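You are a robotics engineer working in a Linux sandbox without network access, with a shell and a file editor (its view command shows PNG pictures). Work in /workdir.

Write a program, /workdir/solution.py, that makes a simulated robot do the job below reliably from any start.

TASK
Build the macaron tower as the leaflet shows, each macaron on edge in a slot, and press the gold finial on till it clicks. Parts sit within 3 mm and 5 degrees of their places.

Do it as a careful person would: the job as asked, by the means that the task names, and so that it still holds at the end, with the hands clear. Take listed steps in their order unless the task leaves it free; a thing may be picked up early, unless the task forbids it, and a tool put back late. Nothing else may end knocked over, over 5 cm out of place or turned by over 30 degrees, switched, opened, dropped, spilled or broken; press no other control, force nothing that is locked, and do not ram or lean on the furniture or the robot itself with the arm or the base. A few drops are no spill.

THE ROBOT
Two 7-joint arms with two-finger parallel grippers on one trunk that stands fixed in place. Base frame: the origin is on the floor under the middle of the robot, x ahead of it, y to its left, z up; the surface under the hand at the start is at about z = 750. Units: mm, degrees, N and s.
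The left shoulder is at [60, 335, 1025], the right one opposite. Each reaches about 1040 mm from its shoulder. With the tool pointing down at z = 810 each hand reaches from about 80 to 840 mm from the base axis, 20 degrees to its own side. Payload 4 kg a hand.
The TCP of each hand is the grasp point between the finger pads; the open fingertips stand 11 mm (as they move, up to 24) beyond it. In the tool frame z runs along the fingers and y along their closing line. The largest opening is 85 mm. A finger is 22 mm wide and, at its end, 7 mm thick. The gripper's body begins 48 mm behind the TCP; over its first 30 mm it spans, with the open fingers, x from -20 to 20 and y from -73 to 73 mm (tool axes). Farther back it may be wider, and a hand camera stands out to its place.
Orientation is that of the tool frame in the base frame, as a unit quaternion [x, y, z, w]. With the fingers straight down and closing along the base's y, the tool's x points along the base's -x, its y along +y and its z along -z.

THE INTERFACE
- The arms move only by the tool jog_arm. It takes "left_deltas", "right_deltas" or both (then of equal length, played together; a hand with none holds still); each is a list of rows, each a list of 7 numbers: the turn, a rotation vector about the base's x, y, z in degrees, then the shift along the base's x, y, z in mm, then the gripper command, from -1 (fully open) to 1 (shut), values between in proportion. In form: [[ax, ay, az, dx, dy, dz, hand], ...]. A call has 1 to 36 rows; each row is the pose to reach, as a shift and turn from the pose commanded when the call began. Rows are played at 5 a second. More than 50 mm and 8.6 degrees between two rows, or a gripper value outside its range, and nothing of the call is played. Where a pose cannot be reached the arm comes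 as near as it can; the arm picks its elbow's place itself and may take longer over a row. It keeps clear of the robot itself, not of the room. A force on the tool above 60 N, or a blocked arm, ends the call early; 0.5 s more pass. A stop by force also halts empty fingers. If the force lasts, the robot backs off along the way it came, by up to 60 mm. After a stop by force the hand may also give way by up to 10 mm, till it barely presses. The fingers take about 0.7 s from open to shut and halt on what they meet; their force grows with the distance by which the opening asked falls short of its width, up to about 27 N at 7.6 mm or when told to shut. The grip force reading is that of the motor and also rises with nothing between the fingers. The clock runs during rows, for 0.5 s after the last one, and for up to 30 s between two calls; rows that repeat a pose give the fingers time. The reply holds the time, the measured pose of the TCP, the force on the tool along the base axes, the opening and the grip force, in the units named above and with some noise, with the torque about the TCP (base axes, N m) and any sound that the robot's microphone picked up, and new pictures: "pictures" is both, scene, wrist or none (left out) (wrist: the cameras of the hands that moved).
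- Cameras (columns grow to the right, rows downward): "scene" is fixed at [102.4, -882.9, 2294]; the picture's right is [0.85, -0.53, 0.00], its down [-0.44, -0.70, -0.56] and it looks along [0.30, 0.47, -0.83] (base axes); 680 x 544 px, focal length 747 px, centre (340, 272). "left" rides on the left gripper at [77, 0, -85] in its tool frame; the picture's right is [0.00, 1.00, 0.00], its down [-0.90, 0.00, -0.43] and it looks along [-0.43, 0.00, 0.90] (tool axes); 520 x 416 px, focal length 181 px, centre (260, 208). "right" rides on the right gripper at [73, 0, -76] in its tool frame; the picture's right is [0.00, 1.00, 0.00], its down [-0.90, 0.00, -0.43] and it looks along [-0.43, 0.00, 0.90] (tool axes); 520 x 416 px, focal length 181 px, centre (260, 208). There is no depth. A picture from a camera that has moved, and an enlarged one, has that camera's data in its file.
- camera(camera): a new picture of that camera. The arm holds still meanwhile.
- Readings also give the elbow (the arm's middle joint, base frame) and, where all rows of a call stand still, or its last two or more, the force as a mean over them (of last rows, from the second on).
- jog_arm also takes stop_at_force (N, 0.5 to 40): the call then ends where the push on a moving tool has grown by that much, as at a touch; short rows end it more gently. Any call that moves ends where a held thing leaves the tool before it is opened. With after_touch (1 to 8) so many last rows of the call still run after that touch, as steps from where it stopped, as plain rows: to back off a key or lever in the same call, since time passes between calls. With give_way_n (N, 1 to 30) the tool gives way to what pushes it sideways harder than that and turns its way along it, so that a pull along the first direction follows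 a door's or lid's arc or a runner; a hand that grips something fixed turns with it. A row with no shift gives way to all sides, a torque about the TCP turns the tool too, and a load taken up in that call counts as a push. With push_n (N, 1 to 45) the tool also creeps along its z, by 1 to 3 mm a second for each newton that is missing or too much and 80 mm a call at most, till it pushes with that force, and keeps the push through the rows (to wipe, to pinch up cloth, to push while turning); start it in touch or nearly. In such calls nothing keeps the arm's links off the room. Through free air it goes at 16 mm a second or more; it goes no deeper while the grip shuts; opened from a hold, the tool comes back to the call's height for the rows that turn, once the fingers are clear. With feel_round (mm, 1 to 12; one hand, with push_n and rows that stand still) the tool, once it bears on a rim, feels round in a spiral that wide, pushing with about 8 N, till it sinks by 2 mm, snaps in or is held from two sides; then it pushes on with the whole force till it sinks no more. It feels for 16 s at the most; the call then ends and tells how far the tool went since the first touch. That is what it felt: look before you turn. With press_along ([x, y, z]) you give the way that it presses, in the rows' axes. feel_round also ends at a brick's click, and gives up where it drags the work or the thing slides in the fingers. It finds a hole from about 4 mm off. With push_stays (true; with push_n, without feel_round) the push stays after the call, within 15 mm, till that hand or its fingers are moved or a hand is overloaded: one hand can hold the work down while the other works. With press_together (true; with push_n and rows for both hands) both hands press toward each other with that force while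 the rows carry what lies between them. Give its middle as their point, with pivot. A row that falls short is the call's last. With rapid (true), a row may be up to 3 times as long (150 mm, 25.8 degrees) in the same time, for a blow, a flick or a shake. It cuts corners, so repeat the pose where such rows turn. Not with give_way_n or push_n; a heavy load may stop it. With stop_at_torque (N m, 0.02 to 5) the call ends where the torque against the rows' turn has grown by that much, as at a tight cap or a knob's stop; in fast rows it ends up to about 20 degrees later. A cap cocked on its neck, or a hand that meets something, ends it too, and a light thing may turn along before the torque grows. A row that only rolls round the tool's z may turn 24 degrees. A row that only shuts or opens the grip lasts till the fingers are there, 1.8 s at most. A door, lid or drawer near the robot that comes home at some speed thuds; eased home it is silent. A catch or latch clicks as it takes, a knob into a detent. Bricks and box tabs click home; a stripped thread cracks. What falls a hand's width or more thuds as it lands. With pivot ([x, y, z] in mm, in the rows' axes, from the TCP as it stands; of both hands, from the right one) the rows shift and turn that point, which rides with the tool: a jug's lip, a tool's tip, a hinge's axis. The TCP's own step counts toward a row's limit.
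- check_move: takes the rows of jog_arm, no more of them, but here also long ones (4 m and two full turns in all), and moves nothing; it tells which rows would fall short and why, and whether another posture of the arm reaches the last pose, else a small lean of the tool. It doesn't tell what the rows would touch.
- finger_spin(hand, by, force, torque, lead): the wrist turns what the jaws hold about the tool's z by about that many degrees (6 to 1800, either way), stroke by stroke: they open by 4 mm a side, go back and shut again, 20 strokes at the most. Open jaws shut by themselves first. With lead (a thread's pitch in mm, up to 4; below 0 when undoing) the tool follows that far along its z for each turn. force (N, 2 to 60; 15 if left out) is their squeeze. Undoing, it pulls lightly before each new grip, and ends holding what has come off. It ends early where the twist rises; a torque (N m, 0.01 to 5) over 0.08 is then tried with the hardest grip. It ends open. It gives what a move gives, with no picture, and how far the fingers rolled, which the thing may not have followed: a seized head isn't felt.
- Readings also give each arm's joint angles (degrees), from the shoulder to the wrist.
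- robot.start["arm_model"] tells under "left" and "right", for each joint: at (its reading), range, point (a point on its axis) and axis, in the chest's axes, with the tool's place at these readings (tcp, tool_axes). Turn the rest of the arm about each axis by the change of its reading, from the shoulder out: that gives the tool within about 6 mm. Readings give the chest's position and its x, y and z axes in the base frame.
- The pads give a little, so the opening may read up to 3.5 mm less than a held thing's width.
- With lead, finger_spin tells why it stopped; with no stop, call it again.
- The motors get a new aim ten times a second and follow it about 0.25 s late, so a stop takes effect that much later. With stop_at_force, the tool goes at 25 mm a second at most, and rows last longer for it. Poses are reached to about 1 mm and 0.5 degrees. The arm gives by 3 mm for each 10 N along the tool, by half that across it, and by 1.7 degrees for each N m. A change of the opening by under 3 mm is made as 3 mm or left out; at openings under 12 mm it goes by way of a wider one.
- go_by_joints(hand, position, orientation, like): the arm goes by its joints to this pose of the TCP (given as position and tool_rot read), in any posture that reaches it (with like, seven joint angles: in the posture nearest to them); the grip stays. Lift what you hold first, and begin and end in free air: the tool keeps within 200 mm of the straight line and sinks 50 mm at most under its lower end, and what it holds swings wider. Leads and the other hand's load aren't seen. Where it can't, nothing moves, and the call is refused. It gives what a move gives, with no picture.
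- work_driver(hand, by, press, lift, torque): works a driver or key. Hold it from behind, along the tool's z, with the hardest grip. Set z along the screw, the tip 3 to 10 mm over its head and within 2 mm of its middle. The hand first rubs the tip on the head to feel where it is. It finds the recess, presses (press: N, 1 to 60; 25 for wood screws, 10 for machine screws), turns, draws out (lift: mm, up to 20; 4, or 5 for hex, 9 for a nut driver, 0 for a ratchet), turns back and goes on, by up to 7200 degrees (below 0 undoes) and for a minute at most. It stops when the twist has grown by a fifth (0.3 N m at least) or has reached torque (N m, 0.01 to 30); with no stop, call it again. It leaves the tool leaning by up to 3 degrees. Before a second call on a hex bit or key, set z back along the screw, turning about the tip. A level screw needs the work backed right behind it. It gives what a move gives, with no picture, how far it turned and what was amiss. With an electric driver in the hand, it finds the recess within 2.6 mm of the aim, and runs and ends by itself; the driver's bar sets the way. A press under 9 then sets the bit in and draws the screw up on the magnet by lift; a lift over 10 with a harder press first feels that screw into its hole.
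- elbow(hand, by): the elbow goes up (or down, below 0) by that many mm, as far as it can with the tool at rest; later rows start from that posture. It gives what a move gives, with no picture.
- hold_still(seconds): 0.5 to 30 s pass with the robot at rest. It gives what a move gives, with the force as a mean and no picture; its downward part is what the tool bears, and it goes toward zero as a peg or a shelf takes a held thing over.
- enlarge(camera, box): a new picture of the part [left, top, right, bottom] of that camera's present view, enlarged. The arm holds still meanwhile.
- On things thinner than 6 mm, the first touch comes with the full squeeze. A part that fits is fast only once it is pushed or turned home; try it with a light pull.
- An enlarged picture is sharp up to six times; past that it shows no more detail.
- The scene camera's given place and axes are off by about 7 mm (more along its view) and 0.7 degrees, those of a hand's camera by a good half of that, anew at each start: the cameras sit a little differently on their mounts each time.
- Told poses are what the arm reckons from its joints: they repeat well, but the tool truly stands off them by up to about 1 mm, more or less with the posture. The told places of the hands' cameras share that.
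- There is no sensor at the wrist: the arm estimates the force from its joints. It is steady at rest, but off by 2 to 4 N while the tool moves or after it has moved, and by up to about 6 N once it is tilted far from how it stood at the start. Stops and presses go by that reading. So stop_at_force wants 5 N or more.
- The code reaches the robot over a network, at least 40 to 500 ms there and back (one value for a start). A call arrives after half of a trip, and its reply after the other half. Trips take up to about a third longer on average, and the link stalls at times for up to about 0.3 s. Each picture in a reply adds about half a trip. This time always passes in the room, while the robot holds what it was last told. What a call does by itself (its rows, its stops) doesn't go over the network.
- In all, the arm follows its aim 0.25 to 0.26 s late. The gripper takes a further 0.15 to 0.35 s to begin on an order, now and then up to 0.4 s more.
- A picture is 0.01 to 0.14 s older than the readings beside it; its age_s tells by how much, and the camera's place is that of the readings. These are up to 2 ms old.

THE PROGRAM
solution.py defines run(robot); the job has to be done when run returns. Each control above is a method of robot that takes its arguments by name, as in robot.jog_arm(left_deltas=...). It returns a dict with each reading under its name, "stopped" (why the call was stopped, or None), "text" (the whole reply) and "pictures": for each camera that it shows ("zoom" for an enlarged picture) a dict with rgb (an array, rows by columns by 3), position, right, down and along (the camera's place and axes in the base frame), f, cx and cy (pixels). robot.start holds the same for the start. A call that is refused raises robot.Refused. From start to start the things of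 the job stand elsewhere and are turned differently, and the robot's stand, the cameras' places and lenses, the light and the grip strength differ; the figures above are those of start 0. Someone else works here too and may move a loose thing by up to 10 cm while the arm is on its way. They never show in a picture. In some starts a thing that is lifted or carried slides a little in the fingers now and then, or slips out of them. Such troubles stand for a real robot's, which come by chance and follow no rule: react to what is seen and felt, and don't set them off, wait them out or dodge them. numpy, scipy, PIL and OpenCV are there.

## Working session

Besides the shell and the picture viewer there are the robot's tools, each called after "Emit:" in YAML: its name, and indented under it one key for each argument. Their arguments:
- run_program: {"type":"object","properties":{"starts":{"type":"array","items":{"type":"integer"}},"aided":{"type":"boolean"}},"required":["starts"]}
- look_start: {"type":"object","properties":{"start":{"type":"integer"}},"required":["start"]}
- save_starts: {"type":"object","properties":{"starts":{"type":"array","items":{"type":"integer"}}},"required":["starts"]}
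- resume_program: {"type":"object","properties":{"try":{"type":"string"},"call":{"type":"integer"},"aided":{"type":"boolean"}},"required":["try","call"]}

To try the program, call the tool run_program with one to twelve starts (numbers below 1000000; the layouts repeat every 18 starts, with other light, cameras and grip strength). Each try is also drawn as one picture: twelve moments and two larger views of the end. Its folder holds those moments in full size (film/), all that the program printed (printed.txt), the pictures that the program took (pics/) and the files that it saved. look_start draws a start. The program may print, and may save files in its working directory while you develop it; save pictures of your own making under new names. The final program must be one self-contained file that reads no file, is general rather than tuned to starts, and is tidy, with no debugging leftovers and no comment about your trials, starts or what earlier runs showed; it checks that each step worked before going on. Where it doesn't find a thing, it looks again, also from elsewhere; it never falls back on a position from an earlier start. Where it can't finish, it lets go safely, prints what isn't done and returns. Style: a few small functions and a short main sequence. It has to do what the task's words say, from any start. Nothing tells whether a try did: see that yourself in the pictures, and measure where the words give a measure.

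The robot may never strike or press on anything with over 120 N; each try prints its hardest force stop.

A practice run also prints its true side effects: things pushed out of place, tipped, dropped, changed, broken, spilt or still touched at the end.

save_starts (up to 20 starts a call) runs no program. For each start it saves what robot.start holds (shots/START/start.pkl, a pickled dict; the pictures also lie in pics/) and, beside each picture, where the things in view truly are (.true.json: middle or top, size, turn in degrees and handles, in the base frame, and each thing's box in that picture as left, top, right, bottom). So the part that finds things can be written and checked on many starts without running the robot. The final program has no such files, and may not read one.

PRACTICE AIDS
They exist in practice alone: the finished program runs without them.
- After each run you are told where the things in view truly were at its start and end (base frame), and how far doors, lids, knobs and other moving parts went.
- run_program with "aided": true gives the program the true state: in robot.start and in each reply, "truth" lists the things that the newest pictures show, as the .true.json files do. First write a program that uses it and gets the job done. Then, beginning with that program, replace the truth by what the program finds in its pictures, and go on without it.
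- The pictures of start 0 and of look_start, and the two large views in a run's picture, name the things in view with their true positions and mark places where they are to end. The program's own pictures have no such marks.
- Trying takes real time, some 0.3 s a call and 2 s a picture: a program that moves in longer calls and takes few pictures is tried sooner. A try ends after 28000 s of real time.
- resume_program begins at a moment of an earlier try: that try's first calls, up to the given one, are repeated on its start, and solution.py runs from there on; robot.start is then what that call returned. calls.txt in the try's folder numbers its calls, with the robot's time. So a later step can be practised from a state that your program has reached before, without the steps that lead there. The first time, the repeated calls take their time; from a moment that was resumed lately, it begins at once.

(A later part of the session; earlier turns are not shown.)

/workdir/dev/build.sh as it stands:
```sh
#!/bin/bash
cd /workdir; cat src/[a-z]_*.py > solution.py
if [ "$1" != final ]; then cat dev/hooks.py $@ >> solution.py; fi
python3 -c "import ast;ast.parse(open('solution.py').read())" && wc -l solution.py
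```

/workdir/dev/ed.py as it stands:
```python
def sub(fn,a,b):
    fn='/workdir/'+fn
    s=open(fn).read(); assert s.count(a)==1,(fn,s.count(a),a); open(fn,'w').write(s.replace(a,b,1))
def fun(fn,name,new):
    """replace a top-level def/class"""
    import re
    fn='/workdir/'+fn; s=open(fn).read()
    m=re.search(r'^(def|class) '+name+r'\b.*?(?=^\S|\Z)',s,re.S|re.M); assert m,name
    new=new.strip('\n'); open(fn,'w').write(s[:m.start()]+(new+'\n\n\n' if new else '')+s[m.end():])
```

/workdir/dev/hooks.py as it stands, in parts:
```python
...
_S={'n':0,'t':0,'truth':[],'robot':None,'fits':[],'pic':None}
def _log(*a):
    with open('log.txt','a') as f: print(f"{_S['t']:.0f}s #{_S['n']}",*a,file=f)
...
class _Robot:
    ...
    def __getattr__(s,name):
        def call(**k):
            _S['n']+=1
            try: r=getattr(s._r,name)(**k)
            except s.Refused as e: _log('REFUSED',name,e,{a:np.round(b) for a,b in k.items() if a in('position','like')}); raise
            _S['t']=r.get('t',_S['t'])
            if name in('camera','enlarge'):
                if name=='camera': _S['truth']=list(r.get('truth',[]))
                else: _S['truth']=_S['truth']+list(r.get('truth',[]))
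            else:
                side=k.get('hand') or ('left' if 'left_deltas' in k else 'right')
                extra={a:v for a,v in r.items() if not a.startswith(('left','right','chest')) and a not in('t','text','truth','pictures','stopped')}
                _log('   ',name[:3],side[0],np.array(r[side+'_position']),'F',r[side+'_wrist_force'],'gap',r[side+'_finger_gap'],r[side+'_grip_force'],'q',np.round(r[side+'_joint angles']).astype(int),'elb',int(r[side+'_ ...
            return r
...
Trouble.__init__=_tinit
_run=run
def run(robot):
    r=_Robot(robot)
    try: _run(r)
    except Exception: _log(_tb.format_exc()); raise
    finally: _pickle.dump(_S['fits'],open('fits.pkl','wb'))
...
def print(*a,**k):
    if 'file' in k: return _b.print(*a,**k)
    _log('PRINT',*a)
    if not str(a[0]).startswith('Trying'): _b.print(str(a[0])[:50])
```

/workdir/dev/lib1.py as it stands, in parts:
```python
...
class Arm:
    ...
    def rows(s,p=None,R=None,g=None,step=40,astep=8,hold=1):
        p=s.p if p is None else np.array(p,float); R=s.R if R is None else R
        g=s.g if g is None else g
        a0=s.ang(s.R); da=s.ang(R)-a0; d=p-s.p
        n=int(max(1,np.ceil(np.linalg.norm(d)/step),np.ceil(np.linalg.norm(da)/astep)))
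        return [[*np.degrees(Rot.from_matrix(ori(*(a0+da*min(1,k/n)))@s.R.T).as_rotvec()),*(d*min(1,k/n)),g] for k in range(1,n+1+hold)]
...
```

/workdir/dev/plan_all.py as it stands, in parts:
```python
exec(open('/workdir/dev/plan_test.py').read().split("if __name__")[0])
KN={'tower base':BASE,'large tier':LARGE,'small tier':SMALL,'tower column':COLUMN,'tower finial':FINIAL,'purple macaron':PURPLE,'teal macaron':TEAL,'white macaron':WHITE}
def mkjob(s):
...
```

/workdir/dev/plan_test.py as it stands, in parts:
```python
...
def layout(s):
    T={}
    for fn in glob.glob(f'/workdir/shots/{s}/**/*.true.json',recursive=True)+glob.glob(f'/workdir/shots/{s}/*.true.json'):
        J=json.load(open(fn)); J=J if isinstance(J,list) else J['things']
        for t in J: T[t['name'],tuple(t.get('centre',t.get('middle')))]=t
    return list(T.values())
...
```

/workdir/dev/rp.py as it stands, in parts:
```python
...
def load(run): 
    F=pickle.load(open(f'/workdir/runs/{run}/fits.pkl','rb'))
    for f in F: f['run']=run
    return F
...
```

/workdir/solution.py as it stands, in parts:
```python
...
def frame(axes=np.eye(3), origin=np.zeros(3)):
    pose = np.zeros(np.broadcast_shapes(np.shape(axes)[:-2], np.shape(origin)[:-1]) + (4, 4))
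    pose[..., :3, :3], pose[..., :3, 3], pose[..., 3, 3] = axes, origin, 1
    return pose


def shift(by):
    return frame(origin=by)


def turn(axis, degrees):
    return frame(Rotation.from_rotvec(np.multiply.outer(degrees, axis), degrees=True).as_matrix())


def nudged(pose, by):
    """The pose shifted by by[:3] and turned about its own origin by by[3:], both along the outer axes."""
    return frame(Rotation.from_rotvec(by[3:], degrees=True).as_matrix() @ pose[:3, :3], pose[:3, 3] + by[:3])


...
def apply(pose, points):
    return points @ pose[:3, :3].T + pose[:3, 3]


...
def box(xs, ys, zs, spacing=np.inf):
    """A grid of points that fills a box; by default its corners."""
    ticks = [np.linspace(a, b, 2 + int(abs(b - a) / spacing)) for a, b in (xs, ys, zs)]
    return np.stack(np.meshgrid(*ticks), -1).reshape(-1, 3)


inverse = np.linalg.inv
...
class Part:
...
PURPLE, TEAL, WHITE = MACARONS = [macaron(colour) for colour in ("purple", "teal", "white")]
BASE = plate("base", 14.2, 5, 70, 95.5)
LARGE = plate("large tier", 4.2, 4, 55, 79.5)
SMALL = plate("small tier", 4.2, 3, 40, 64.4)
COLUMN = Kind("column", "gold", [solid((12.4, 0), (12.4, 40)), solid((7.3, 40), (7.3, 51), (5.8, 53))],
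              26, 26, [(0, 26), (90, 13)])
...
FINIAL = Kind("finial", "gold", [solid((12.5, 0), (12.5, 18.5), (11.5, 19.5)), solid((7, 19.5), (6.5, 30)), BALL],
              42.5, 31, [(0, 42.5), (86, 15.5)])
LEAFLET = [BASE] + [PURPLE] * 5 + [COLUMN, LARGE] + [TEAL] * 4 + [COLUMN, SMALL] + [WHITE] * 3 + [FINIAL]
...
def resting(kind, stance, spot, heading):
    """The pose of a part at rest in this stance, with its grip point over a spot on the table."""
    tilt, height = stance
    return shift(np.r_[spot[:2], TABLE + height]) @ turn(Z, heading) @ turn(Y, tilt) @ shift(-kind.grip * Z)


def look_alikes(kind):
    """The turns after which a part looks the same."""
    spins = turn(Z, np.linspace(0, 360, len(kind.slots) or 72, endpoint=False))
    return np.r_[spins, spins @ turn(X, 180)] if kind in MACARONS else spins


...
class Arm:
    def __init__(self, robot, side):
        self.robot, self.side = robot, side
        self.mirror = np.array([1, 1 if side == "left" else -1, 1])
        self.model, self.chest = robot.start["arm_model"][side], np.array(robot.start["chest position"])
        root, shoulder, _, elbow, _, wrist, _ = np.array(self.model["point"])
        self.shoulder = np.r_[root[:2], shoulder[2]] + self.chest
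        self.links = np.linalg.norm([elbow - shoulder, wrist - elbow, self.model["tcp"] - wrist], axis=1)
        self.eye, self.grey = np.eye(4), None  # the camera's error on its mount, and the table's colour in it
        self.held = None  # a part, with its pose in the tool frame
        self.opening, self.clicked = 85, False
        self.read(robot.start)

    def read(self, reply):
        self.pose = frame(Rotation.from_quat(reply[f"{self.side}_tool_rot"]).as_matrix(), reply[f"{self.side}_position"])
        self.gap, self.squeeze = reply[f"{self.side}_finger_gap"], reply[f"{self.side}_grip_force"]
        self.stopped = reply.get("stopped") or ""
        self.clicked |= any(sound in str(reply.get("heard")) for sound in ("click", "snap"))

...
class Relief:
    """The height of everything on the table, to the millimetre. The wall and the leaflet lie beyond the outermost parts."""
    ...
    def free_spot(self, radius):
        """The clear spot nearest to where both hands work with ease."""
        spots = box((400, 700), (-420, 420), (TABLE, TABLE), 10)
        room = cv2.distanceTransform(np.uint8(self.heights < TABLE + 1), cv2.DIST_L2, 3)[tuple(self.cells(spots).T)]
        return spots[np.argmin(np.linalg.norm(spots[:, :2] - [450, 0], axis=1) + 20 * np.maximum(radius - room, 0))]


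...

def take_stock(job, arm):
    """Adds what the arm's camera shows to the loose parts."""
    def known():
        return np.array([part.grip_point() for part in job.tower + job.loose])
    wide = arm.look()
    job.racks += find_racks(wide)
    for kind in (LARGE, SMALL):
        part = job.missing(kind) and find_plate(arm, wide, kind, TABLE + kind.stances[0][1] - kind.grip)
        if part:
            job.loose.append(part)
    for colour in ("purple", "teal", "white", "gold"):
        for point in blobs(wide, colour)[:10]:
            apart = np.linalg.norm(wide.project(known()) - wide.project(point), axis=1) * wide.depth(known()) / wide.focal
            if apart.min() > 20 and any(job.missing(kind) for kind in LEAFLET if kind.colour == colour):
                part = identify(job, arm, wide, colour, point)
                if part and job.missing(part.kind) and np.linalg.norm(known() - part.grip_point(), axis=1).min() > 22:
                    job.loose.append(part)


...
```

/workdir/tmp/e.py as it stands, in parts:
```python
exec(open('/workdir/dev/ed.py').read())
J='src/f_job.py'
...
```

Emit:
run_program:
  starts: [2,5,8,10,12,13,14,16]
  aided: true

```text
start 2: the program crashed; ended at 13 s after 4 calls; force stops 0; side effects: none; picture: runs/025_start2/film.png
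truly, at the start (base frame, mm): tower base middle [690.0, 49.0, 773.0], turned -176.0 degrees; tower column middle [523.0, 388.0, 776.0], turned 75.0 degrees; large tier middle [833.0, 389.0, 768.0], turned 18.0 degrees; tower column middle [402.0, -264.0, 776.0], turned -7.0 degrees; small tier middle [854.0, -261.0, 768.0], turned 154.0 degrees; purple macaron middle [553.0, 318.0, 780.0], turned 0.0 degrees; purple macaron middle [557.0, -190.0, 780.0], turned -33.0 degrees; purple macaron middle [627.0, 202.0, 780.0], turned 0.0 degrees; purple macaron middle [650.0, -181.0, 780.0], turned -33.0 degrees; purple macaron middle [553.0, 202.0, 780.0], turned 0.0 degrees; teal macaron middle [619.0, -229.0, 780.0], turned -33.0 degrees; teal macaron middle [553.0, 260.0, 780.0], turned 0.0 degrees; teal macaron middle [627.0, 318.0, 780.0], turned 0.0 degrees; teal macaron middle [525.0, -238.0, 780.0], turned -33.0 degrees; white macaron middle [588.0, -141.0, 780.0], turned -33.0 degrees; white macaron middle [627.0, 260.0, 780.0], turned 0.0 degrees
truly, at the end (base frame, mm): tower base middle [690.0, 49.0, 773.0], turned -176.0 degrees; tower column middle [523.0, 388.0, 776.0], turned 75.0 degrees; large tier middle [833.0, 389.0, 768.0], turned 18.0 degrees; tower column middle [402.0, -264.0, 776.0], turned -7.0 degrees; small tier middle [854.0, -261.0, 768.0], turned 154.0 degrees; purple macaron middle [553.0, 318.0, 780.0], turned 0.0 degrees; purple macaron middle [557.0, -190.0, 780.0], turned -33.0 degrees; purple macaron middle [627.0, 202.0, 780.0], turned 0.0 degrees; purple macaron middle [650.0, -181.0, 780.0], turned -33.0 degrees; purple macaron middle [553.0, 202.0, 780.0], turned 0.0 degrees; teal macaron middle [619.0, -229.0, 780.0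], turned -33.0 degrees; teal macaron middle [553.0, 260.0, 780.0], turned 0.0 degrees; teal macaron middle [627.0, 318.0, 780.0], turned 0.0 degrees; teal macaron middle [525.0, -238.0, 780.0], turned -33.0 degrees; white macaron middle [588.0, -141.0, 780.0], turned -33.0 degrees; white macaron middle [627.0, 260.0, 780.0], turned 0.0 degrees
Traceback (most recent call last):
  File "solution.py", line 1047, in run
    try: _run(r)
         ~~~~^^^
  File "solution.py", line 955, in run
    job.tower = [persist(job, calibrate, arm)]
                 ~~~~~~~^^^^^^^^^^^^^^^^^^^^^
  File "solution.py", line 944, in persist
    return step(job, *arguments)
  File "solution.py", line 1033, in g
    t=_time.process_time(); r=f(*a,**k); _log(name.upper(),show(r,*a),f'cpu {_time.process_time()-t:.1f}'); return r
                              ~^^^^^^^^
  File "solution.py", line 712, in calibrate
    base, sights = find_base(job, arm), []
                   ~~~~~~~~~^^^^^^^^^^
  File "solution.py", line 704, in find_base
    base = find_plate(arm, arm.view(arm.picture), BASE, TABLE + BASE.stances[0][1] - BASE.grip, 20)
  File "solution.py", line 642, in find_plate
    part, share = locate(arm.look_at(guesses[0]), guesses, (10, 10, leeway, .1, .1, 15))
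                  ~~~~~~^^^^^^^^^^^^^^^^^^^^^^^^^^^^^^^^^^^^^^^^^^^^^^^^^^^^^^^^^^^^^^^^
  File "solution.py", line 349, in locate
    part, share = best_fit(view, guesses, leeway)
                  ~~~~~~~~^^^^^^^^^^^^^^^^^^^^^^^
  File "solution.py", line 1028, in best_fit
    part,share=_best_fit(view,guesses,spreads); _log('SEE',f'{share:.2f}',len(match(view,part.kind,part.pose,2)[0]),_cmp(part.kind,part.pose))
                                                                                                                    ~~~~^^^^^^^^^^^^^^^^^^^^^
  File "solution.py", line 991, in _cmp
    if kind.slots: m=360/kind.slots; s+=f" dyaw {(np.degrees(np.arctan2(pose[1,0],pose[0,0]))-t['yaw']+90+m/2)%m-m/2:.1f}"
                     ~~~^~~~~~~~~~~
TypeError: unsupported operand type(s) for /: 'int' and 'tuple'

start 5: the program crashed; ended at 13 s after 4 calls; force stops 0; side effects: none; picture: runs/025_start5/film.png
truly, at the start (base frame, mm): tower base middle [649.0, 0.0, 773.0], turned -86.0 degrees; tower column middle [478.0, 115.0, 776.0], turned 92.0 degrees; large tier middle [807.0, 357.0, 768.0], turned 156.0 degrees; tower column middle [727.0, -179.0, 776.0], turned -166.0 degrees; small tier middle [774.0, -359.0, 768.0], turned 1.0 degrees; purple macaron middle [569.0, 290.0, 780.0], turned -10.0 degrees; purple macaron middle [464.0, -243.0, 780.0], turned 18.0 degrees; purple macaron middle [621.0, 163.0, 780.0], turned -10.0 degrees; purple macaron middle [516.0, -165.0, 780.0], turned 18.0 degrees; purple macaron middle [548.0, 176.0, 780.0], turned -10.0 degrees; teal macaron middle [534.0, -221.0, 780.0], turned 18.0 degrees; teal macaron middle [558.0, 233.0, 780.0], turned -10.0 degrees; teal macaron middle [642.0,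 277.0, 780.0], turned -10.0 degrees; teal macaron middle [481.0, -298.0, 780.0], turned 18.0 degrees; white macaron middle [446.0, -188.0, 780.0], turned 18.0 degrees; white macaron middle [631.0, 220.0, 780.0], turned -10.0 degrees
truly, at the end (base frame, mm): tower base middle [649.0, 0.0, 773.0], turned -86.0 degrees; tower column middle [478.0, 115.0, 776.0], turned 92.0 degrees; large tier middle [807.0, 357.0, 768.0], turned 156.0 degrees; tower column middle [727.0, -179.0, 776.0], turned -166.0 degrees; small tier middle [774.0, -359.0, 768.0], turned 1.0 degrees; purple macaron middle [569.0, 290.0, 780.0], turned -10.0 degrees; purple macaron middle [464.0, -243.0, 780.0], turned 18.0 degrees; purple macaron middle [621.0, 163.0, 780.0], turned -10.0 degrees; purple macaron middle [516.0, -165.0, 780.0], turned 18.0 degrees; purple macaron middle [548.0, 176.0, 780.0], turned -10.0 degrees; teal macaron middle [534.0, -221.0, 780.0], turned 18.0 degrees; teal macaron middle [558.0, 233.0, 780.0], turned -10.0 degrees; teal macaron middle [642.0, 277.0, 780.0], turned -10.0 degrees; teal macaron middle [481.0, -298.0, 780.0], turned 18.0 degrees; white macaron middle [446.0, -188.0, 780.0], turned 18.0 degrees; white macaron middle [631.0, 220.0, 780.0], turned -10.0 degrees
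Traceback (most recent call last):
  File "solution.py", line 1047, in run
    try: _run(r)
         ~~~~^^^
  File "solution.py", line 955, in run
    job.tower = [persist(job, calibrate, arm)]
                 ~~~~~~~^^^^^^^^^^^^^^^^^^^^^
  File "solution.py", line 944, in persist
    return step(job, *arguments)
  File "solution.py", line 1033, in g
    t=_time.process_time(); r=f(*a,**k); _log(name.upper(),show(r,*a),f'cpu {_time.process_time()-t:.1f}'); return r
                              ~^^^^^^^^
  File "solution.py", line 712, in calibrate
    base, sights = find_base(job, arm), []
                   ~~~~~~~~~^^^^^^^^^^
  File "solution.py", line 704, in find_base
    base = find_plate(arm, arm.view(arm.picture), BASE, TABLE + BASE.stances[0][1] - BASE.grip, 20)
  File "solution.py", line 642, in find_plate
    part, share = locate(arm.look_at(guesses[0]), guesses, (10, 10, leeway, .1, .1, 15))
                  ~~~~~~^^^^^^^^^^^^^^^^^^^^^^^^^^^^^^^^^^^^^^^^^^^^^^^^^^^^^^^^^^^^^^^^
  File "solution.py", line 349, in locate
    part, share = best_fit(view, guesses, leeway)
                  ~~~~~~~~^^^^^^^^^^^^^^^^^^^^^^^
  File "solution.py", line 1028, in best_fit
    part,share=_best_fit(view,guesses,spreads); _log('SEE',f'{share:.2f}',len(match(view,part.kind,part.pose,2)[0]),_cmp(part.kind,part.pose))
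                                                                                                                    ~~~~^^^^^^^^^^^^^^^^^^^^^
  File "solution.py", line 991, in _cmp
    if kind.slots: m=360/kind.slots; s+=f" dyaw {(np.degrees(np.arctan2(pose[1,0],pose[0,0]))-t['yaw']+90+m/2)%m-m/2:.1f}"
                     ~~~^~~~~~~~~~~
TypeError: unsupported operand type(s) for /: 'int' and 'tuple'

start 8: the program crashed; ended at 13 s after 4 calls; force stops 0; side effects: none; picture: runs/025_start8/film.png
truly, at the start (base frame, mm): tower base middle [701.0, 37.0, 773.0], turned 82.0 degrees; tower column middle [410.0, 263.0, 776.0], turned -82.0 degrees; large tier middle [586.0, 476.0, 768.0], turned 12.0 degrees; tower column middle [592.0, -204.0, 776.0], turned -41.0 degrees; small tier middle [884.0, -275.0, 768.0], turned 98.0 degrees; purple macaron middle [536.0, 310.0, 780.0], turned 13.0 degrees; purple macaron middle [453.0, -69.0, 780.0], turned 9.0 degrees; purple macaron middle [635.0, 214.0, 780.0], turned 13.0 degrees; purple macaron middle [517.0, 0.0, 780.0], turned 9.0 degrees; purple macaron middle [563.0, 197.0, 780.0], turned 13.0 degrees; teal macaron middle [526.0, -58.0, 780.0], turned 9.0 degrees; teal macaron middle [550.0, 254.0, 780.0], turned 13.0 degrees; teal macaron middle [608.0, 327.0, 780.0], turned 13.0 degrees; teal macaron middle [462.0, -127.0, 780.0], turned 9.0 degrees; white macaron middle [444.0, -12.0, 780.0], turned 9.0 degrees; white macaron middle [622.0, 271.0, 780.0], turned 13.0 degrees
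truly, at the end (base frame, mm): tower base middle [701.0, 37.0, 773.0], turned 82.0 degrees; tower column middle [410.0, 263.0, 776.0], turned -82.0 degrees; large tier middle [586.0, 476.0, 768.0], turned 12.0 degrees; tower column middle [592.0, -204.0, 776.0], turned -41.0 degrees; small tier middle [884.0, -275.0, 768.0], turned 98.0 degrees; purple macaron middle [536.0, 310.0, 780.0], turned 13.0 degrees; purple macaron middle [453.0, -69.0, 780.0], turned 9.0 degrees; purple macaron middle [635.0, 214.0, 780.0], turned 13.0 degrees; purple macaron middle [517.0, 0.0, 780.0], turned 9.0 degrees; purple macaron middle [563.0, 197.0, 780.0], turned 13.0 degrees; teal macaron middle [526.0, -58.0, 780.0], turned 9.0 degrees; teal macaron middle [550.0, 254.0, 780.0], turned 13.0 degrees; teal macaron middle [608.0, 327.0, 780.0], turned 13.0 degrees; teal macaron middle [462.0, -127.0, 780.0], turned 9.0 degrees; white macaron middle [444.0, -12.0, 780.0], turned 9.0 degrees; white macaron middle [622.0, 271.0, 780.0], turned 13.0 degrees
Traceback (most recent call last):
  File "solution.py", line 1047, in run
    try: _run(r)
         ~~~~^^^
  File "solution.py", line 955, in run
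    job.tower = [persist(job, calibrate, arm)]
                 ~~~~~~~^^^^^^^^^^^^^^^^^^^^^
  File "solution.py", line 944, in persist
    return step(job, *arguments)
  File "solution.py", line 1033, in g
    t=_time.process_time(); r=f(*a,**k); _log(name.upper(),show(r,*a),f'cpu {_time.process_time()-t:.1f}'); return r
                              ~^^^^^^^^
  File "solution.py", line 712, in calibrate
    base, sights = find_base(job, arm), []
                   ~~~~~~~~~^^^^^^^^^^
  File "solution.py", line 704, in find_base
    base = find_plate(arm, arm.view(arm.picture), BASE, TABLE + BASE.stances[0][1] - BASE.grip, 20)
  File "solution.py", line 642, in find_plate
    part, share = locate(arm.look_at(guesses[0]), guesses, (10, 10, leeway, .1, .1, 15))
                  ~~~~~~^^^^^^^^^^^^^^^^^^^^^^^^^^^^^^^^^^^^^^^^^^^^^^^^^^^^^^^^^^^^^^^^
  File "solution.py", line 349, in locate
    part, share = best_fit(view, guesses, leeway)
                  ~~~~~~~~^^^^^^^^^^^^^^^^^^^^^^^
  File "solution.py", line 1028, in best_fit
    part,share=_best_fit(view,guesses,spreads); _log('SEE',f'{share:.2f}',len(match(view,part.kind,part.pose,2)[0]),_cmp(part.kind,part.pose))
                                                                                                                    ~~~~^^^^^^^^^^^^^^^^^^^^^
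  File "solution.py", line 991, in _cmp
    if kind.slots: m=360/kind.slots; s+=f" dyaw {(np.degrees(np.arctan2(pose[1,0],pose[0,0]))-t['yaw']+90+m/2)%m-m/2:.1f}"
                     ~~~^~~~~~~~~~~
TypeError: unsupported operand type(s) for /: 'int' and 'tuple'

start 10: the program crashed; ended at 13 s after 4 calls; force stops 0; side effects: none; picture: runs/025_start10/film.png
truly, at the start (base frame, mm): tower base middle [722.0, 45.0, 773.0], turned -94.0 degrees; tower column middle [639.0, 414.0, 776.0], turned 11.0 degrees; large tier middle [834.0, 386.0, 768.0], turned -86.0 degrees; tower column middle [592.0, -365.0, 776.0], turned -100.0 degrees; small tier middle [850.0, -330.0, 768.0], turned -143.0 degrees; purple macaron middle [554.0, 308.0, 780.0], turned 15.0 degrees; purple macaron middle [554.0, -213.0, 780.0], turned -3.0 degrees; purple macaron middle [655.0, 215.0, 780.0], turned 15.0 degrees; purple macaron middle [630.0, -159.0, 780.0], turned -3.0 degrees; purple macaron middle [584.0, 196.0, 780.0], turned 15.0 degrees; teal macaron middle [628.0, -217.0, 780.0], turned -3.0 degrees; teal macaron middle [569.0, 252.0, 780.0], turned 15.0 degrees; teal macaron middle [625.0, 327.0, 780.0], turned 15.0 degrees; teal macaron middle [551.0, -271.0, 780.0], turned -3.0 degrees; white macaron middle [556.0, -155.0, 780.0], turned -3.0 degrees; white macaron middle [640.0, 271.0, 780.0], turned 15.0 degrees
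truly, at the end (base frame, mm): tower base middle [722.0, 45.0, 773.0], turned -94.0 degrees; tower column middle [639.0, 414.0, 776.0], turned 11.0 degrees; large tier middle [834.0, 386.0, 768.0], turned -86.0 degrees; tower column middle [592.0, -365.0, 776.0], turned -100.0 degrees; small tier middle [850.0, -330.0, 768.0], turned -143.0 degrees; purple macaron middle [554.0, 308.0, 780.0], turned 15.0 degrees; purple macaron middle [554.0, -213.0, 780.0], turned -3.0 degrees; purple macaron middle [655.0, 215.0, 780.0], turned 15.0 degrees; purple macaron middle [630.0, -159.0, 780.0], turned -3.0 degrees; purple macaron middle [584.0, 196.0, 780.0], turned 15.0 degrees; teal macaron middle [628.0, -217.0, 780.0], turned -3.0 degrees; teal macaron middle [569.0, 252.0, 780.0], turned 15.0 degrees; teal macaron middle [625.0, 327.0, 780.0], turned 15.0 degrees; teal macaron middle [551.0, -271.0, 780.0], turned -3.0 degrees; white macaron middle [556.0, -155.0, 780.0], turned -3.0 degrees; white macaron middle [640.0, 271.0, 780.0], turned 15.0 degrees
Traceback (most recent call last):
  File "solution.py", line 1047, in run
    try: _run(r)
         ~~~~^^^
  File "solution.py", line 955, in run
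    job.tower = [persist(job, calibrate, arm)]
                 ~~~~~~~^^^^^^^^^^^^^^^^^^^^^
  File "solution.py", line 944, in persist
    return step(job, *arguments)
  File "solution.py", line 1033, in g
    t=_time.process_time(); r=f(*a,**k); _log(name.upper(),show(r,*a),f'cpu {_time.process_time()-t:.1f}'); return r
                              ~^^^^^^^^
  File "solution.py", line 712, in calibrate
    base, sights = find_base(job, arm), []
                   ~~~~~~~~~^^^^^^^^^^
  File "solution.py", line 704, in find_base
    base = find_plate(arm, arm.view(arm.picture), BASE, TABLE + BASE.stances[0][1] - BASE.grip, 20)
  File "solution.py", line 642, in find_plate
    part, share = locate(arm.look_at(guesses[0]), guesses, (10, 10, leeway, .1, .1, 15))
                  ~~~~~~^^^^^^^^^^^^^^^^^^^^^^^^^^^^^^^^^^^^^^^^^^^^^^^^^^^^^^^^^^^^^^^^
  File "solution.py", line 349, in locate
    part, share = best_fit(view, guesses, leeway)
                  ~~~~~~~~^^^^^^^^^^^^^^^^^^^^^^^
  File "solution.py", line 1028, in best_fit
    part,share=_best_fit(view,guesses,spreads); _log('SEE',f'{share:.2f}',len(match(view,part.kind,part.pose,2)[0]),_cmp(part.kind,part.pose))
                                                                                                                    ~~~~^^^^^^^^^^^^^^^^^^^^^
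  File "solution.py", line 991, in _cmp
    if kind.slots: m=360/kind.slots; s+=f" dyaw {(np.degrees(np.arctan2(pose[1,0],pose[0,0]))-t['yaw']+90+m/2)%m-m/2:.1f}"
                     ~~~^~~~~~~~~~~
TypeError: unsupported operand type(s) for /: 'int' and 'tuple'

start 12: the program crashed; ended at 13 s after 4 calls; force stops 0; side effects: none; picture: runs/025_start12/film.png
truly, at the start (base frame, mm): tower base middle [662.0, -8.0, 773.0], turned 102.0 degrees; tower column middle [707.0, 394.0, 776.0], turned -32.0 degrees; large tier middle [858.0, 271.0, 768.0], turned -84.0 degrees; tower column middle [599.0, -386.0, 776.0], turned 95.0 degrees; small tier middle [853.0, -297.0, 768.0], turned -86.0 degrees; purple macaron middle [627.0, 272.0, 780.0], turned 2.0 degrees; purple macaron middle [612.0, -234.0, 780.0], turned -1.0 degrees; purple macaron middle [706.0, 160.0, 780.0], turned 2.0 degrees; purple macaron middle [687.0, -177.0, 780.0], turned -1.0 degrees; purple macaron middle [632.0, 156.0, 780.0], turned 2.0 degrees; teal macaron middle [686.0, -235.0, 780.0], turned -1.0 degrees; teal macaron middle [630.0, 214.0, 780.0], turned 2.0 degrees; teal macaron middle [701.0, 275.0, 780.0], turned 2.0 degrees; teal macaron middle [612.0, -292.0, 780.0], turned -1.0 degrees; white macaron middle [613.0, -176.0, 780.0], turned -1.0 degrees; white macaron middle [703.0, 218.0, 780.0], turned 2.0 degrees
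truly, at the end (base frame, mm): tower base middle [662.0, -8.0, 773.0], turned 102.0 degrees; tower column middle [707.0, 394.0, 776.0], turned -32.0 degrees; large tier middle [858.0, 271.0, 768.0], turned -84.0 degrees; tower column middle [599.0, -386.0, 776.0], turned 95.0 degrees; small tier middle [853.0, -297.0, 768.0], turned -86.0 degrees; purple macaron middle [627.0, 272.0, 780.0], turned 2.0 degrees; purple macaron middle [612.0, -234.0, 780.0], turned -1.0 degrees; purple macaron middle [706.0, 160.0, 780.0], turned 2.0 degrees; purple macaron middle [687.0, -177.0, 780.0], turned -1.0 degrees; purple macaron middle [632.0, 156.0, 780.0], turned 2.0 degrees; teal macaron middle [686.0, -235.0, 780.0], turned -1.0 degrees; teal macaron middle [630.0, 214.0, 780.0], turned 2.0 degrees; teal macaron middle [701.0, 275.0, 780.0], turned 2.0 degrees; teal macaron middle [612.0, -292.0, 780.0], turned -1.0 degrees; white macaron middle [613.0, -176.0, 780.0], turned -1.0 degrees; white macaron middle [703.0, 218.0, 780.0], turned 2.0 degrees
Traceback (most recent call last):
  File "solution.py", line 1047, in run
    try: _run(r)
         ~~~~^^^
  File "solution.py", line 955, in run
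    job.tower = [persist(job, calibrate, arm)]
                 ~~~~~~~^^^^^^^^^^^^^^^^^^^^^
  File "solution.py", line 944, in persist
    return step(job, *arguments)
  File "solution.py", line 1033, in g
    t=_time.process_time(); r=f(*a,**k); _log(name.upper(),show(r,*a),f'cpu {_time.process_time()-t:.1f}'); return r
                              ~^^^^^^^^
  File "solution.py", line 712, in calibrate
    base, sights = find_base(job, arm), []
                   ~~~~~~~~~^^^^^^^^^^
  File "solution.py", line 704, in find_base
    base = find_plate(arm, arm.view(arm.picture), BASE, TABLE + BASE.stances[0][1] - BASE.grip, 20)
  File "solution.py", line 642, in find_plate
    part, share = locate(arm.look_at(guesses[0]), guesses, (10, 10, leeway, .1, .1, 15))
                  ~~~~~~^^^^^^^^^^^^^^^^^^^^^^^^^^^^^^^^^^^^^^^^^^^^^^^^^^^^^^^^^^^^^^^^
  File "solution.py", line 349, in locate
    part, share = best_fit(view, guesses, leeway)
                  ~~~~~~~~^^^^^^^^^^^^^^^^^^^^^^^
  File "solution.py", line 1028, in best_fit
    part,share=_best_fit(view,guesses,spreads); _log('SEE',f'{share:.2f}',len(match(view,part.kind,part.pose,2)[0]),_cmp(part.kind,part.pose))
                                                                                                                    ~~~~^^^^^^^^^^^^^^^^^^^^^
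  File "solution.py", line 991, in _cmp
    if kind.slots: m=360/kind.slots; s+=f" dyaw {(np.degrees(np.arctan2(pose[1,0],pose[0,0]))-t['yaw']+90+m/2)%m-m/2:.1f}"
                     ~~~^~~~~~~~~~~
TypeError: unsupported operand type(s) for /: 'int' and 'tuple'

start 13: the program crashed; ended at 14 s after 4 calls; force stops 0; side effects: none; picture: runs/025_start13/film.png
truly, at the start (base frame, mm): tower base middle [723.0, 44.0, 773.0], turned -94.0 degrees; tower column middle [742.0, 446.0, 776.0], turned -145.0 degrees; large tier middle [769.0, 264.0, 768.0], turned -73.0 degrees; tower column middle [456.0, -285.0, 776.0], turned -122.0 degrees; small tier middle [800.0, -151.0, 768.0], turned 173.0 degrees; purple macaron middle [498.0, 237.0, 780.0], turned -5.0 degrees; purple macaron middle [604.0, -193.0, 780.0], turned 3.0 degrees; purple macaron middle [562.0, 115.0, 780.0], turned -5.0 degrees; purple macaron middle [675.0, -132.0, 780.0], turned 3.0 degrees; purple macaron middle [489.0, 121.0, 780.0], turned -5.0 degrees; teal macaron middle [678.0, -190.0, 780.0], turned 3.0 degrees; teal macaron middle [494.0, 179.0, 780.0], turned -5.0 degrees; teal macaron middle [572.0, 230.0, 780.0], turned -5.0 degrees; teal macaron middle [607.0, -251.0, 780.0], turned 3.0 degrees; white macaron middle [601.0, -136.0, 780.0], turned 3.0 degrees; white macaron middle [567.0, 173.0, 780.0], turned -5.0 degrees
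truly, at the end (base frame, mm): tower base middle [723.0, 44.0, 773.0], turned -94.0 degrees; tower column middle [742.0, 446.0, 776.0], turned -145.0 degrees; large tier middle [769.0, 264.0, 768.0], turned -73.0 degrees; tower column middle [456.0, -285.0, 776.0], turned -122.0 degrees; small tier middle [800.0, -151.0, 768.0], turned 173.0 degrees; purple macaron middle [498.0, 237.0, 780.0], turned -5.0 degrees; purple macaron middle [604.0, -193.0, 780.0], turned 3.0 degrees; purple macaron middle [562.0, 115.0, 780.0], turned -5.0 degrees; purple macaron middle [675.0, -132.0, 780.0], turned 3.0 degrees; purple macaron middle [489.0, 121.0, 780.0], turned -5.0 degrees; teal macaron middle [678.0, -190.0, 780.0], turned 3.0 degrees; teal macaron middle [494.0, 179.0, 780.0], turned -5.0 degrees; teal macaron middle [572.0, 230.0, 780.0], turned -5.0 degrees; teal macaron middle [607.0, -251.0, 780.0], turned 3.0 degrees; white macaron middle [601.0, -136.0, 780.0], turned 3.0 degrees; white macaron middle [567.0, 173.0, 780.0], turned -5.0 degrees
Traceback (most recent call last):
  File "solution.py", line 1047, in run
    try: _run(r)
         ~~~~^^^
  File "solution.py", line 955, in run
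    job.tower = [persist(job, calibrate, arm)]
                 ~~~~~~~^^^^^^^^^^^^^^^^^^^^^
  File "solution.py", line 944, in persist
    return step(job, *arguments)
  File "solution.py", line 1033, in g
    t=_time.process_time(); r=f(*a,**k); _log(name.upper(),show(r,*a),f'cpu {_time.process_time()-t:.1f}'); return r
                              ~^^^^^^^^
  File "solution.py", line 712, in calibrate
    base, sights = find_base(job, arm), []
                   ~~~~~~~~~^^^^^^^^^^
  File "solution.py", line 704, in find_base
    base = find_plate(arm, arm.view(arm.picture), BASE, TABLE + BASE.stances[0][1] - BASE.grip, 20)
  File "solution.py", line 642, in find_plate
    part, share = locate(arm.look_at(guesses[0]), guesses, (10, 10, leeway, .1, .1, 15))
                  ~~~~~~^^^^^^^^^^^^^^^^^^^^^^^^^^^^^^^^^^^^^^^^^^^^^^^^^^^^^^^^^^^^^^^^
  File "solution.py", line 349, in locate
    part, share = best_fit(view, guesses, leeway)
                  ~~~~~~~~^^^^^^^^^^^^^^^^^^^^^^^
  File "solution.py", line 1028, in best_fit
    part,share=_best_fit(view,guesses,spreads); _log('SEE',f'{share:.2f}',len(match(view,part.kind,part.pose,2)[0]),_cmp(part.kind,part.pose))
                                                                                                                    ~~~~^^^^^^^^^^^^^^^^^^^^^
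  File "solution.py", line 991, in _cmp
    if kind.slots: m=360/kind.slots; s+=f" dyaw {(np.degrees(np.arctan2(pose[1,0],pose[0,0]))-t['yaw']+90+m/2)%m-m/2:.1f}"
                     ~~~^~~~~~~~~~~
TypeError: unsupported operand type(s) for /: 'int' and 'tuple'

start 14: the program crashed; ended at 14 s after 4 calls; force stops 0; side effects: none; picture: runs/025_start14/film.png
truly, at the start (base frame, mm): tower base middle [689.0, 98.0, 773.0], turned -92.0 degrees; tower column middle [466.0, 397.0, 776.0], turned -176.0 degrees; large tier middle [795.0, 369.0, 768.0], turned -93.0 degrees; tower column middle [809.0, -108.0, 776.0], turned 68.0 degrees; small tier middle [859.0, -227.0, 768.0], turned 166.0 degrees; purple macaron middle [550.0, 361.0, 780.0], turned 0.0 degrees; purple macaron middle [545.0, -119.0, 780.0], turned -33.0 degrees; purple macaron middle [623.0, 244.0, 780.0], turned 0.0 degrees; purple macaron middle [639.0, -111.0, 780.0], turned -33.0 degrees; purple macaron middle [549.0, 245.0, 780.0], turned 0.0 degrees; teal macaron middle [607.0, -159.0, 780.0], turned -33.0 degrees; teal macaron middle [549.0, 303.0, 780.0], turned 0.0 degrees; teal macaron middle [624.0, 360.0, 780.0], turned 0.0 degrees; teal macaron middle [513.0, -167.0, 780.0], turned -33.0 degrees; white macaron middle [577.0, -70.0, 780.0], turned -33.0 degrees; white macaron middle [623.0, 302.0, 780.0], turned 0.0 degrees
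truly, at the end (base frame, mm): tower base middle [689.0, 98.0, 773.0], turned -92.0 degrees; tower column middle [466.0, 397.0, 776.0], turned -176.0 degrees; large tier middle [795.0, 369.0, 768.0], turned -93.0 degrees; tower column middle [809.0, -108.0, 776.0], turned 68.0 degrees; small tier middle [859.0, -227.0, 768.0], turned 166.0 degrees; purple macaron middle [550.0, 361.0, 780.0], turned 0.0 degrees; purple macaron middle [545.0, -119.0, 780.0], turned -33.0 degrees; purple macaron middle [623.0, 244.0, 780.0], turned 0.0 degrees; purple macaron middle [639.0, -111.0, 780.0], turned -33.0 degrees; purple macaron middle [549.0, 245.0, 780.0], turned 0.0 degrees; teal macaron middle [607.0, -159.0, 780.0], turned -33.0 degrees; teal macaron middle [549.0, 303.0, 780.0], turned 0.0 degrees; teal macaron middle [624.0, 360.0, 780.0], turned 0.0 degrees; teal macaron middle [513.0, -167.0, 780.0], turned -33.0 degrees; white macaron middle [577.0, -70.0, 780.0], turned -33.0 degrees; white macaron middle [623.0, 302.0, 780.0], turned 0.0 degrees
Traceback (most recent call last):
  File "solution.py", line 1047, in run
    try: _run(r)
         ~~~~^^^
  File "solution.py", line 955, in run
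    job.tower = [persist(job, calibrate, arm)]
                 ~~~~~~~^^^^^^^^^^^^^^^^^^^^^
  File "solution.py", line 944, in persist
    return step(job, *arguments)
  File "solution.py", line 1033, in g
    t=_time.process_time(); r=f(*a,**k); _log(name.upper(),show(r,*a),f'cpu {_time.process_time()-t:.1f}'); return r
                              ~^^^^^^^^
  File "solution.py", line 712, in calibrate
    base, sights = find_base(job, arm), []
                   ~~~~~~~~~^^^^^^^^^^
  File "solution.py", line 704, in find_base
    base = find_plate(arm, arm.view(arm.picture), BASE, TABLE + BASE.stances[0][1] - BASE.grip, 20)
  File "solution.py", line 642, in find_plate
    part, share = locate(arm.look_at(guesses[0]), guesses, (10, 10, leeway, .1, .1, 15))
                  ~~~~~~^^^^^^^^^^^^^^^^^^^^^^^^^^^^^^^^^^^^^^^^^^^^^^^^^^^^^^^^^^^^^^^^
  File "solution.py", line 349, in locate
    part, share = best_fit(view, guesses, leeway)
                  ~~~~~~~~^^^^^^^^^^^^^^^^^^^^^^^
  File "solution.py", line 1028, in best_fit
    part,share=_best_fit(view,guesses,spreads); _log('SEE',f'{share:.2f}',len(match(view,part.kind,part.pose,2)[0]),_cmp(part.kind,part.pose))
                                                                                                                    ~~~~^^^^^^^^^^^^^^^^^^^^^
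  File "solution.py", line 991, in _cmp
    if kind.slots: m=360/kind.slots; s+=f" dyaw {(np.degrees(np.arctan2(pose[1,0],pose[0,0]))-t['yaw']+90+m/2)%m-m/2:.1f}"
                     ~~~^~~~~~~~~~~
TypeError: unsupported operand type(s) for /: 'int' and 'tuple'

start 16: the program crashed; ended at 13 s after 4 calls; force stops 0; side effects: none; picture: runs/025_start16/film.png
truly, at the start (base frame, mm): tower base middle [634.0, 98.0, 773.0], turned -179.0 degrees; tower column middle [549.0, 517.0, 776.0], turned -121.0 degrees; large tier middle [796.0, 486.0, 768.0], turned 113.0 degrees; tower column middle [554.0, -343.0, 776.0], turned -42.0 degrees; small tier middle [787.0, -286.0, 768.0], turned -176.0 degrees; purple macaron middle [504.0, 390.0, 780.0], turned 2.0 degrees; purple macaron middle [577.0, -154.0, 780.0], turned -12.0 degrees; purple macaron middle [583.0, 277.0, 780.0], turned 2.0 degrees; purple macaron middle [661.0, -113.0, 780.0], turned -12.0 degrees; purple macaron middle [509.0, 274.0, 780.0], turned 2.0 degrees; teal macaron middle [649.0, -169.0, 780.0], turned -12.0 degrees; teal macaron middle [507.0, 332.0, 780.0], turned 2.0 degrees; teal macaron middle [578.0, 393.0, 780.0], turned 2.0 degrees; teal macaron middle [565.0, -211.0, 780.0], turned -12.0 degrees; white macaron middle [588.0, -98.0, 780.0], turned -12.0 degrees; white macaron middle [581.0, 335.0, 780.0], turned 2.0 degrees
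truly, at the end (base frame, mm): tower base middle [634.0, 98.0, 773.0], turned -179.0 degrees; tower column middle [549.0, 517.0, 776.0], turned -121.0 degrees; large tier middle [796.0, 486.0, 768.0], turned 113.0 degrees; tower column middle [554.0, -343.0, 776.0], turned -42.0 degrees; small tier middle [787.0, -286.0, 768.0], turned -176.0 degrees; purple macaron middle [504.0, 390.0, 780.0], turned 2.0 degrees; purple macaron middle [577.0, -154.0, 780.0], turned -12.0 degrees; purple macaron middle [583.0, 277.0, 780.0], turned 2.0 degrees; purple macaron middle [661.0, -113.0, 780.0], turned -12.0 degrees; purple macaron middle [509.0, 274.0, 780.0], turned 2.0 degrees; teal macaron middle [649.0, -169.0, 780.0], turned -12.0 degrees; teal macaron middle [507.0, 332.0, 780.0], turned 2.0 degrees; teal macaron middle [578.0, 393.0, 780.0], turned 2.0 degrees; teal macaron middle [565.0, -211.0, 780.0], turned -12.0 degrees; white macaron middle [588.0, -98.0, 780.0], turned -12.0 degrees; white macaron middle [581.0, 335.0, 780.0], turned 2.0 degrees
Traceback (most recent call last):
  File "solution.py", line 1047, in run
    try: _run(r)
         ~~~~^^^
  File "solution.py", line 955, in run
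    job.tower = [persist(job, calibrate, arm)]
                 ~~~~~~~^^^^^^^^^^^^^^^^^^^^^
  File "solution.py", line 944, in persist
    return step(job, *arguments)
  File "solution.py", line 1033, in g
    t=_time.process_time(); r=f(*a,**k); _log(name.upper(),show(r,*a),f'cpu {_time.process_time()-t:.1f}'); return r
                              ~^^^^^^^^
  File "solution.py", line 712, in calibrate
    base, sights = find_base(job, arm), []
                   ~~~~~~~~~^^^^^^^^^^
  File "solution.py", line 704, in find_base
    base = find_plate(arm, arm.view(arm.picture), BASE, TABLE + BASE.stances[0][1] - BASE.grip, 20)
  File "solution.py", line 642, in find_plate
    part, share = locate(arm.look_at(guesses[0]), guesses, (10, 10, leeway, .1, .1, 15))
                  ~~~~~~^^^^^^^^^^^^^^^^^^^^^^^^^^^^^^^^^^^^^^^^^^^^^^^^^^^^^^^^^^^^^^^^
  File "solution.py", line 349, in locate
    part, share = best_fit(view, guesses, leeway)
                  ~~~~~~~~^^^^^^^^^^^^^^^^^^^^^^^
  File "solution.py", line 1028, in best_fit
    part,share=_best_fit(view,guesses,spreads); _log('SEE',f'{share:.2f}',len(match(view,part.kind,part.pose,2)[0]),_cmp(part.kind,part.pose))
                                                                                                                    ~~~~^^^^^^^^^^^^^^^^^^^^^
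  File "solution.py", line 991, in _cmp
    if kind.slots: m=360/kind.slots; s+=f" dyaw {(np.degrees(np.arctan2(pose[1,0],pose[0,0]))-t['yaw']+90+m/2)%m-m/2:.1f}"
                     ~~~^~~~~~~~~~~
TypeError: unsupported operand type(s) for /: 'int' and 'tuple'
```

```bash
cd /workdir && python3 - <<'E'
exec(open('/workdir/dev/ed.py').read())
sub('dev/hooks.py','m=360/kind.slots;','m=360/len(kind.slots);')
sub('dev/hooks.py',"    except Exception: _log(_tb.format_exc()); raise","    except Exception: _log(_tb.format_exc()); _b.print('CRASH',_tb.format_exc()[-120:])")
sub('dev/hooks.py',"_run=run\n","""def _final(job):
    if _S['truth'] or not _os.environ.get('MOCK'):
        r=_S['robot']._r.camera(camera='scene'); _log('END',[(t['name'][:7],t['centre'],t['yaw'],t['tilt']) for t in r.get('truth',[])])
_run=run
""") if 0 else None
E
cat > dev/mock.py <<'E'
"""flow test: python3 dev/mock.py starts... ; uses solution.py (with hooks)"""
import sys,os,glob,json,pickle
import numpy as np
os.makedirs('/workdir/tmp/mock',exist_ok=True); os.chdir('/workdir/tmp/mock')
G={}; exec(compile(open('/workdir/solution.py').read(),'solution.py','exec'),G); globals().update({k:v for k,v in G.items() if not k.startswith('__') and k!='print'})
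def layout(s):
    T={}
    for fn in glob.glob(f'/workdir/shots/{s}/**/*.true.json',recursive=True):
        J=json.load(open(fn)); J=J if isinstance(J,list) else J['things']
        for t in J: T[t['name'],tuple(t.get('centre',t.get('middle')))]=t
    return list(T.values())
KN={'tower base':BASE,'large tier':LARGE,'small tier':SMALL,'tower column':COLUMN,'tower finial':FINIAL,'purple macaron':PURPLE,'teal macaron':TEAL,'white macaron':WHITE}
class Rb:
    class Refused(Exception): pass
    def __init__(s,n):
        s.start=pickle.load(open(f'/workdir/shots/{n}/start.pkl','rb')); s.r={k:v for k,v in s.start.items() if k not in('pictures','arm_model')}; s.r['stopped']=None; s.r['truth']=layout(n)
        s.cam={}
        for side in('left','right'):
            p=s.start['pictures'][side]; s.cam[side]=inverse(s.pose(side))@frame(np.c_[p['right'],p['down'],p['along']],p['position'])
    def pose(s,side): return frame(Rotation.from_quat(s.r[side+'_tool_rot']).as_matrix(),s.r[side+'_position'])
    def put(s,side,T): s.r[side+'_position']=list(T[:3,3]); s.r[side+'_tool_rot']=list(Rotation.from_matrix(T[:3,:3]).as_quat())
    def go_by_joints(s,hand,position,orientation,like): s.put(hand,frame(Rotation.from_quat(orientation).as_matrix(),position)); return dict(s.r)
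    def jog_arm(s,left_deltas=None,right_deltas=None,**k):
        side='left' if left_deltas else 'right'; rows=np.array(left_deltas or right_deltas); assert len(rows)<=36 and abs(rows[:,6]).max()<=1
        d=np.diff(np.r_[np.zeros((1,7)),rows],axis=0); assert np.linalg.norm(d[:,:3],axis=1).max()<8.6 and np.linalg.norm(d[:,3:6],axis=1).max()<50
        row=rows[-1]; T=nudged(s.pose(side),np.r_[row[3:6],row[:3]]); o=(1-row[6])*42.5
        if o==0 and k.get('stop_at_force')==8: T[2,3]+=9
        s.put(side,T)
        w={6:15,17:26,22:31,24.2:26,38.2:40}.get(round(o,1)); s.r[side+'_finger_gap']=w or o; s.r[side+'_grip_force']=5 if w else 0
        return dict(s.r,**({'heard':'snap'} if k.get('push_n') else {}))
    def pic(s,side):
        T=s.pose(side)@s.cam[side]; return dict(s.start['pictures'][side],position=T[:3,3],right=T[:3,0],down=T[:3,1],along=T[:3,2])
    def camera(s,camera): return dict(s.r,pictures={camera:s.pic(camera)})
    def enlarge(s,camera,box): assert 0<=box[0]<box[2]<=520 and 0<=box[1]<box[3]<=416,box; return dict(s.r,pictures={'zoom':s.pic(camera)})
    def hold_still(s,seconds): return dict(s.r)
for n in map(int,sys.argv[1:]):
    if os.path.exists('log.txt'): os.remove('log.txt')
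    parts=[];racks=[]
    for t in layout(n):
        k=KN.get(t['name']); c=np.array(t['centre'],float)
        if k is BASE: base=Part(BASE,min(resting(BASE,BASE.stances[0],c,t['yaw']-90)@look_alikes(BASE),key=lambda p:p[0,0]))
        elif k in MACARONS: parts.append(Part(k,resting(k,(90,30),c,t['yaw']+90))); racks.append(apply(shift(c*[1,1,0]+760*Z)@turn(Z,t['yaw']),box((-38,38),(-32,32),(0,0))))
        elif k: parts.append(Part(k,resting(k,k.stances[0],c,t['yaw']-90)))
    for k in (WHITE,FINIAL):
        while sum(p.kind is k for p in parts)<LEAFLET.count(k):
            spot=Relief(parts+[base],racks).free_spot(60); parts.append(Part(k,resting(k,k.stances[1],spot,n*50.)))
    def cal(job,arm): arm.grey=np.ones(3,np.float32); return base
    def stock(job,arm): job.loose=parts; job.racks=racks
    G['calibrate']=cal; G['take_stock']=stock; G['_fit']=lambda v,k,p,s,a=None:(p,.9)
    G['run'](Rb(n)); L=open('log.txt').read()
    print(n,'calls',G['_S']['n'],'picks',L.count('CHOOSE'),'troubles',L.count('TROUBLE'),L[L.find('Traceback'):][-600:] if 'Traceback' in L else ''); G['_S']['n']=0; G['_S']['fits']=[]
E
dev/build.sh; time python3 dev/mock.py 2 8 13
```

```text
1054 solution.py
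The tower is built.
2 calls 593 picks 19 troubles 0 
The tower is built.
8 calls 589 picks 19 troubles 0 
The tower is built.
13 calls 592 picks 19 troubles 0 
real	0m21.724s
user	0m21.326s
sys	0m0.584s
```

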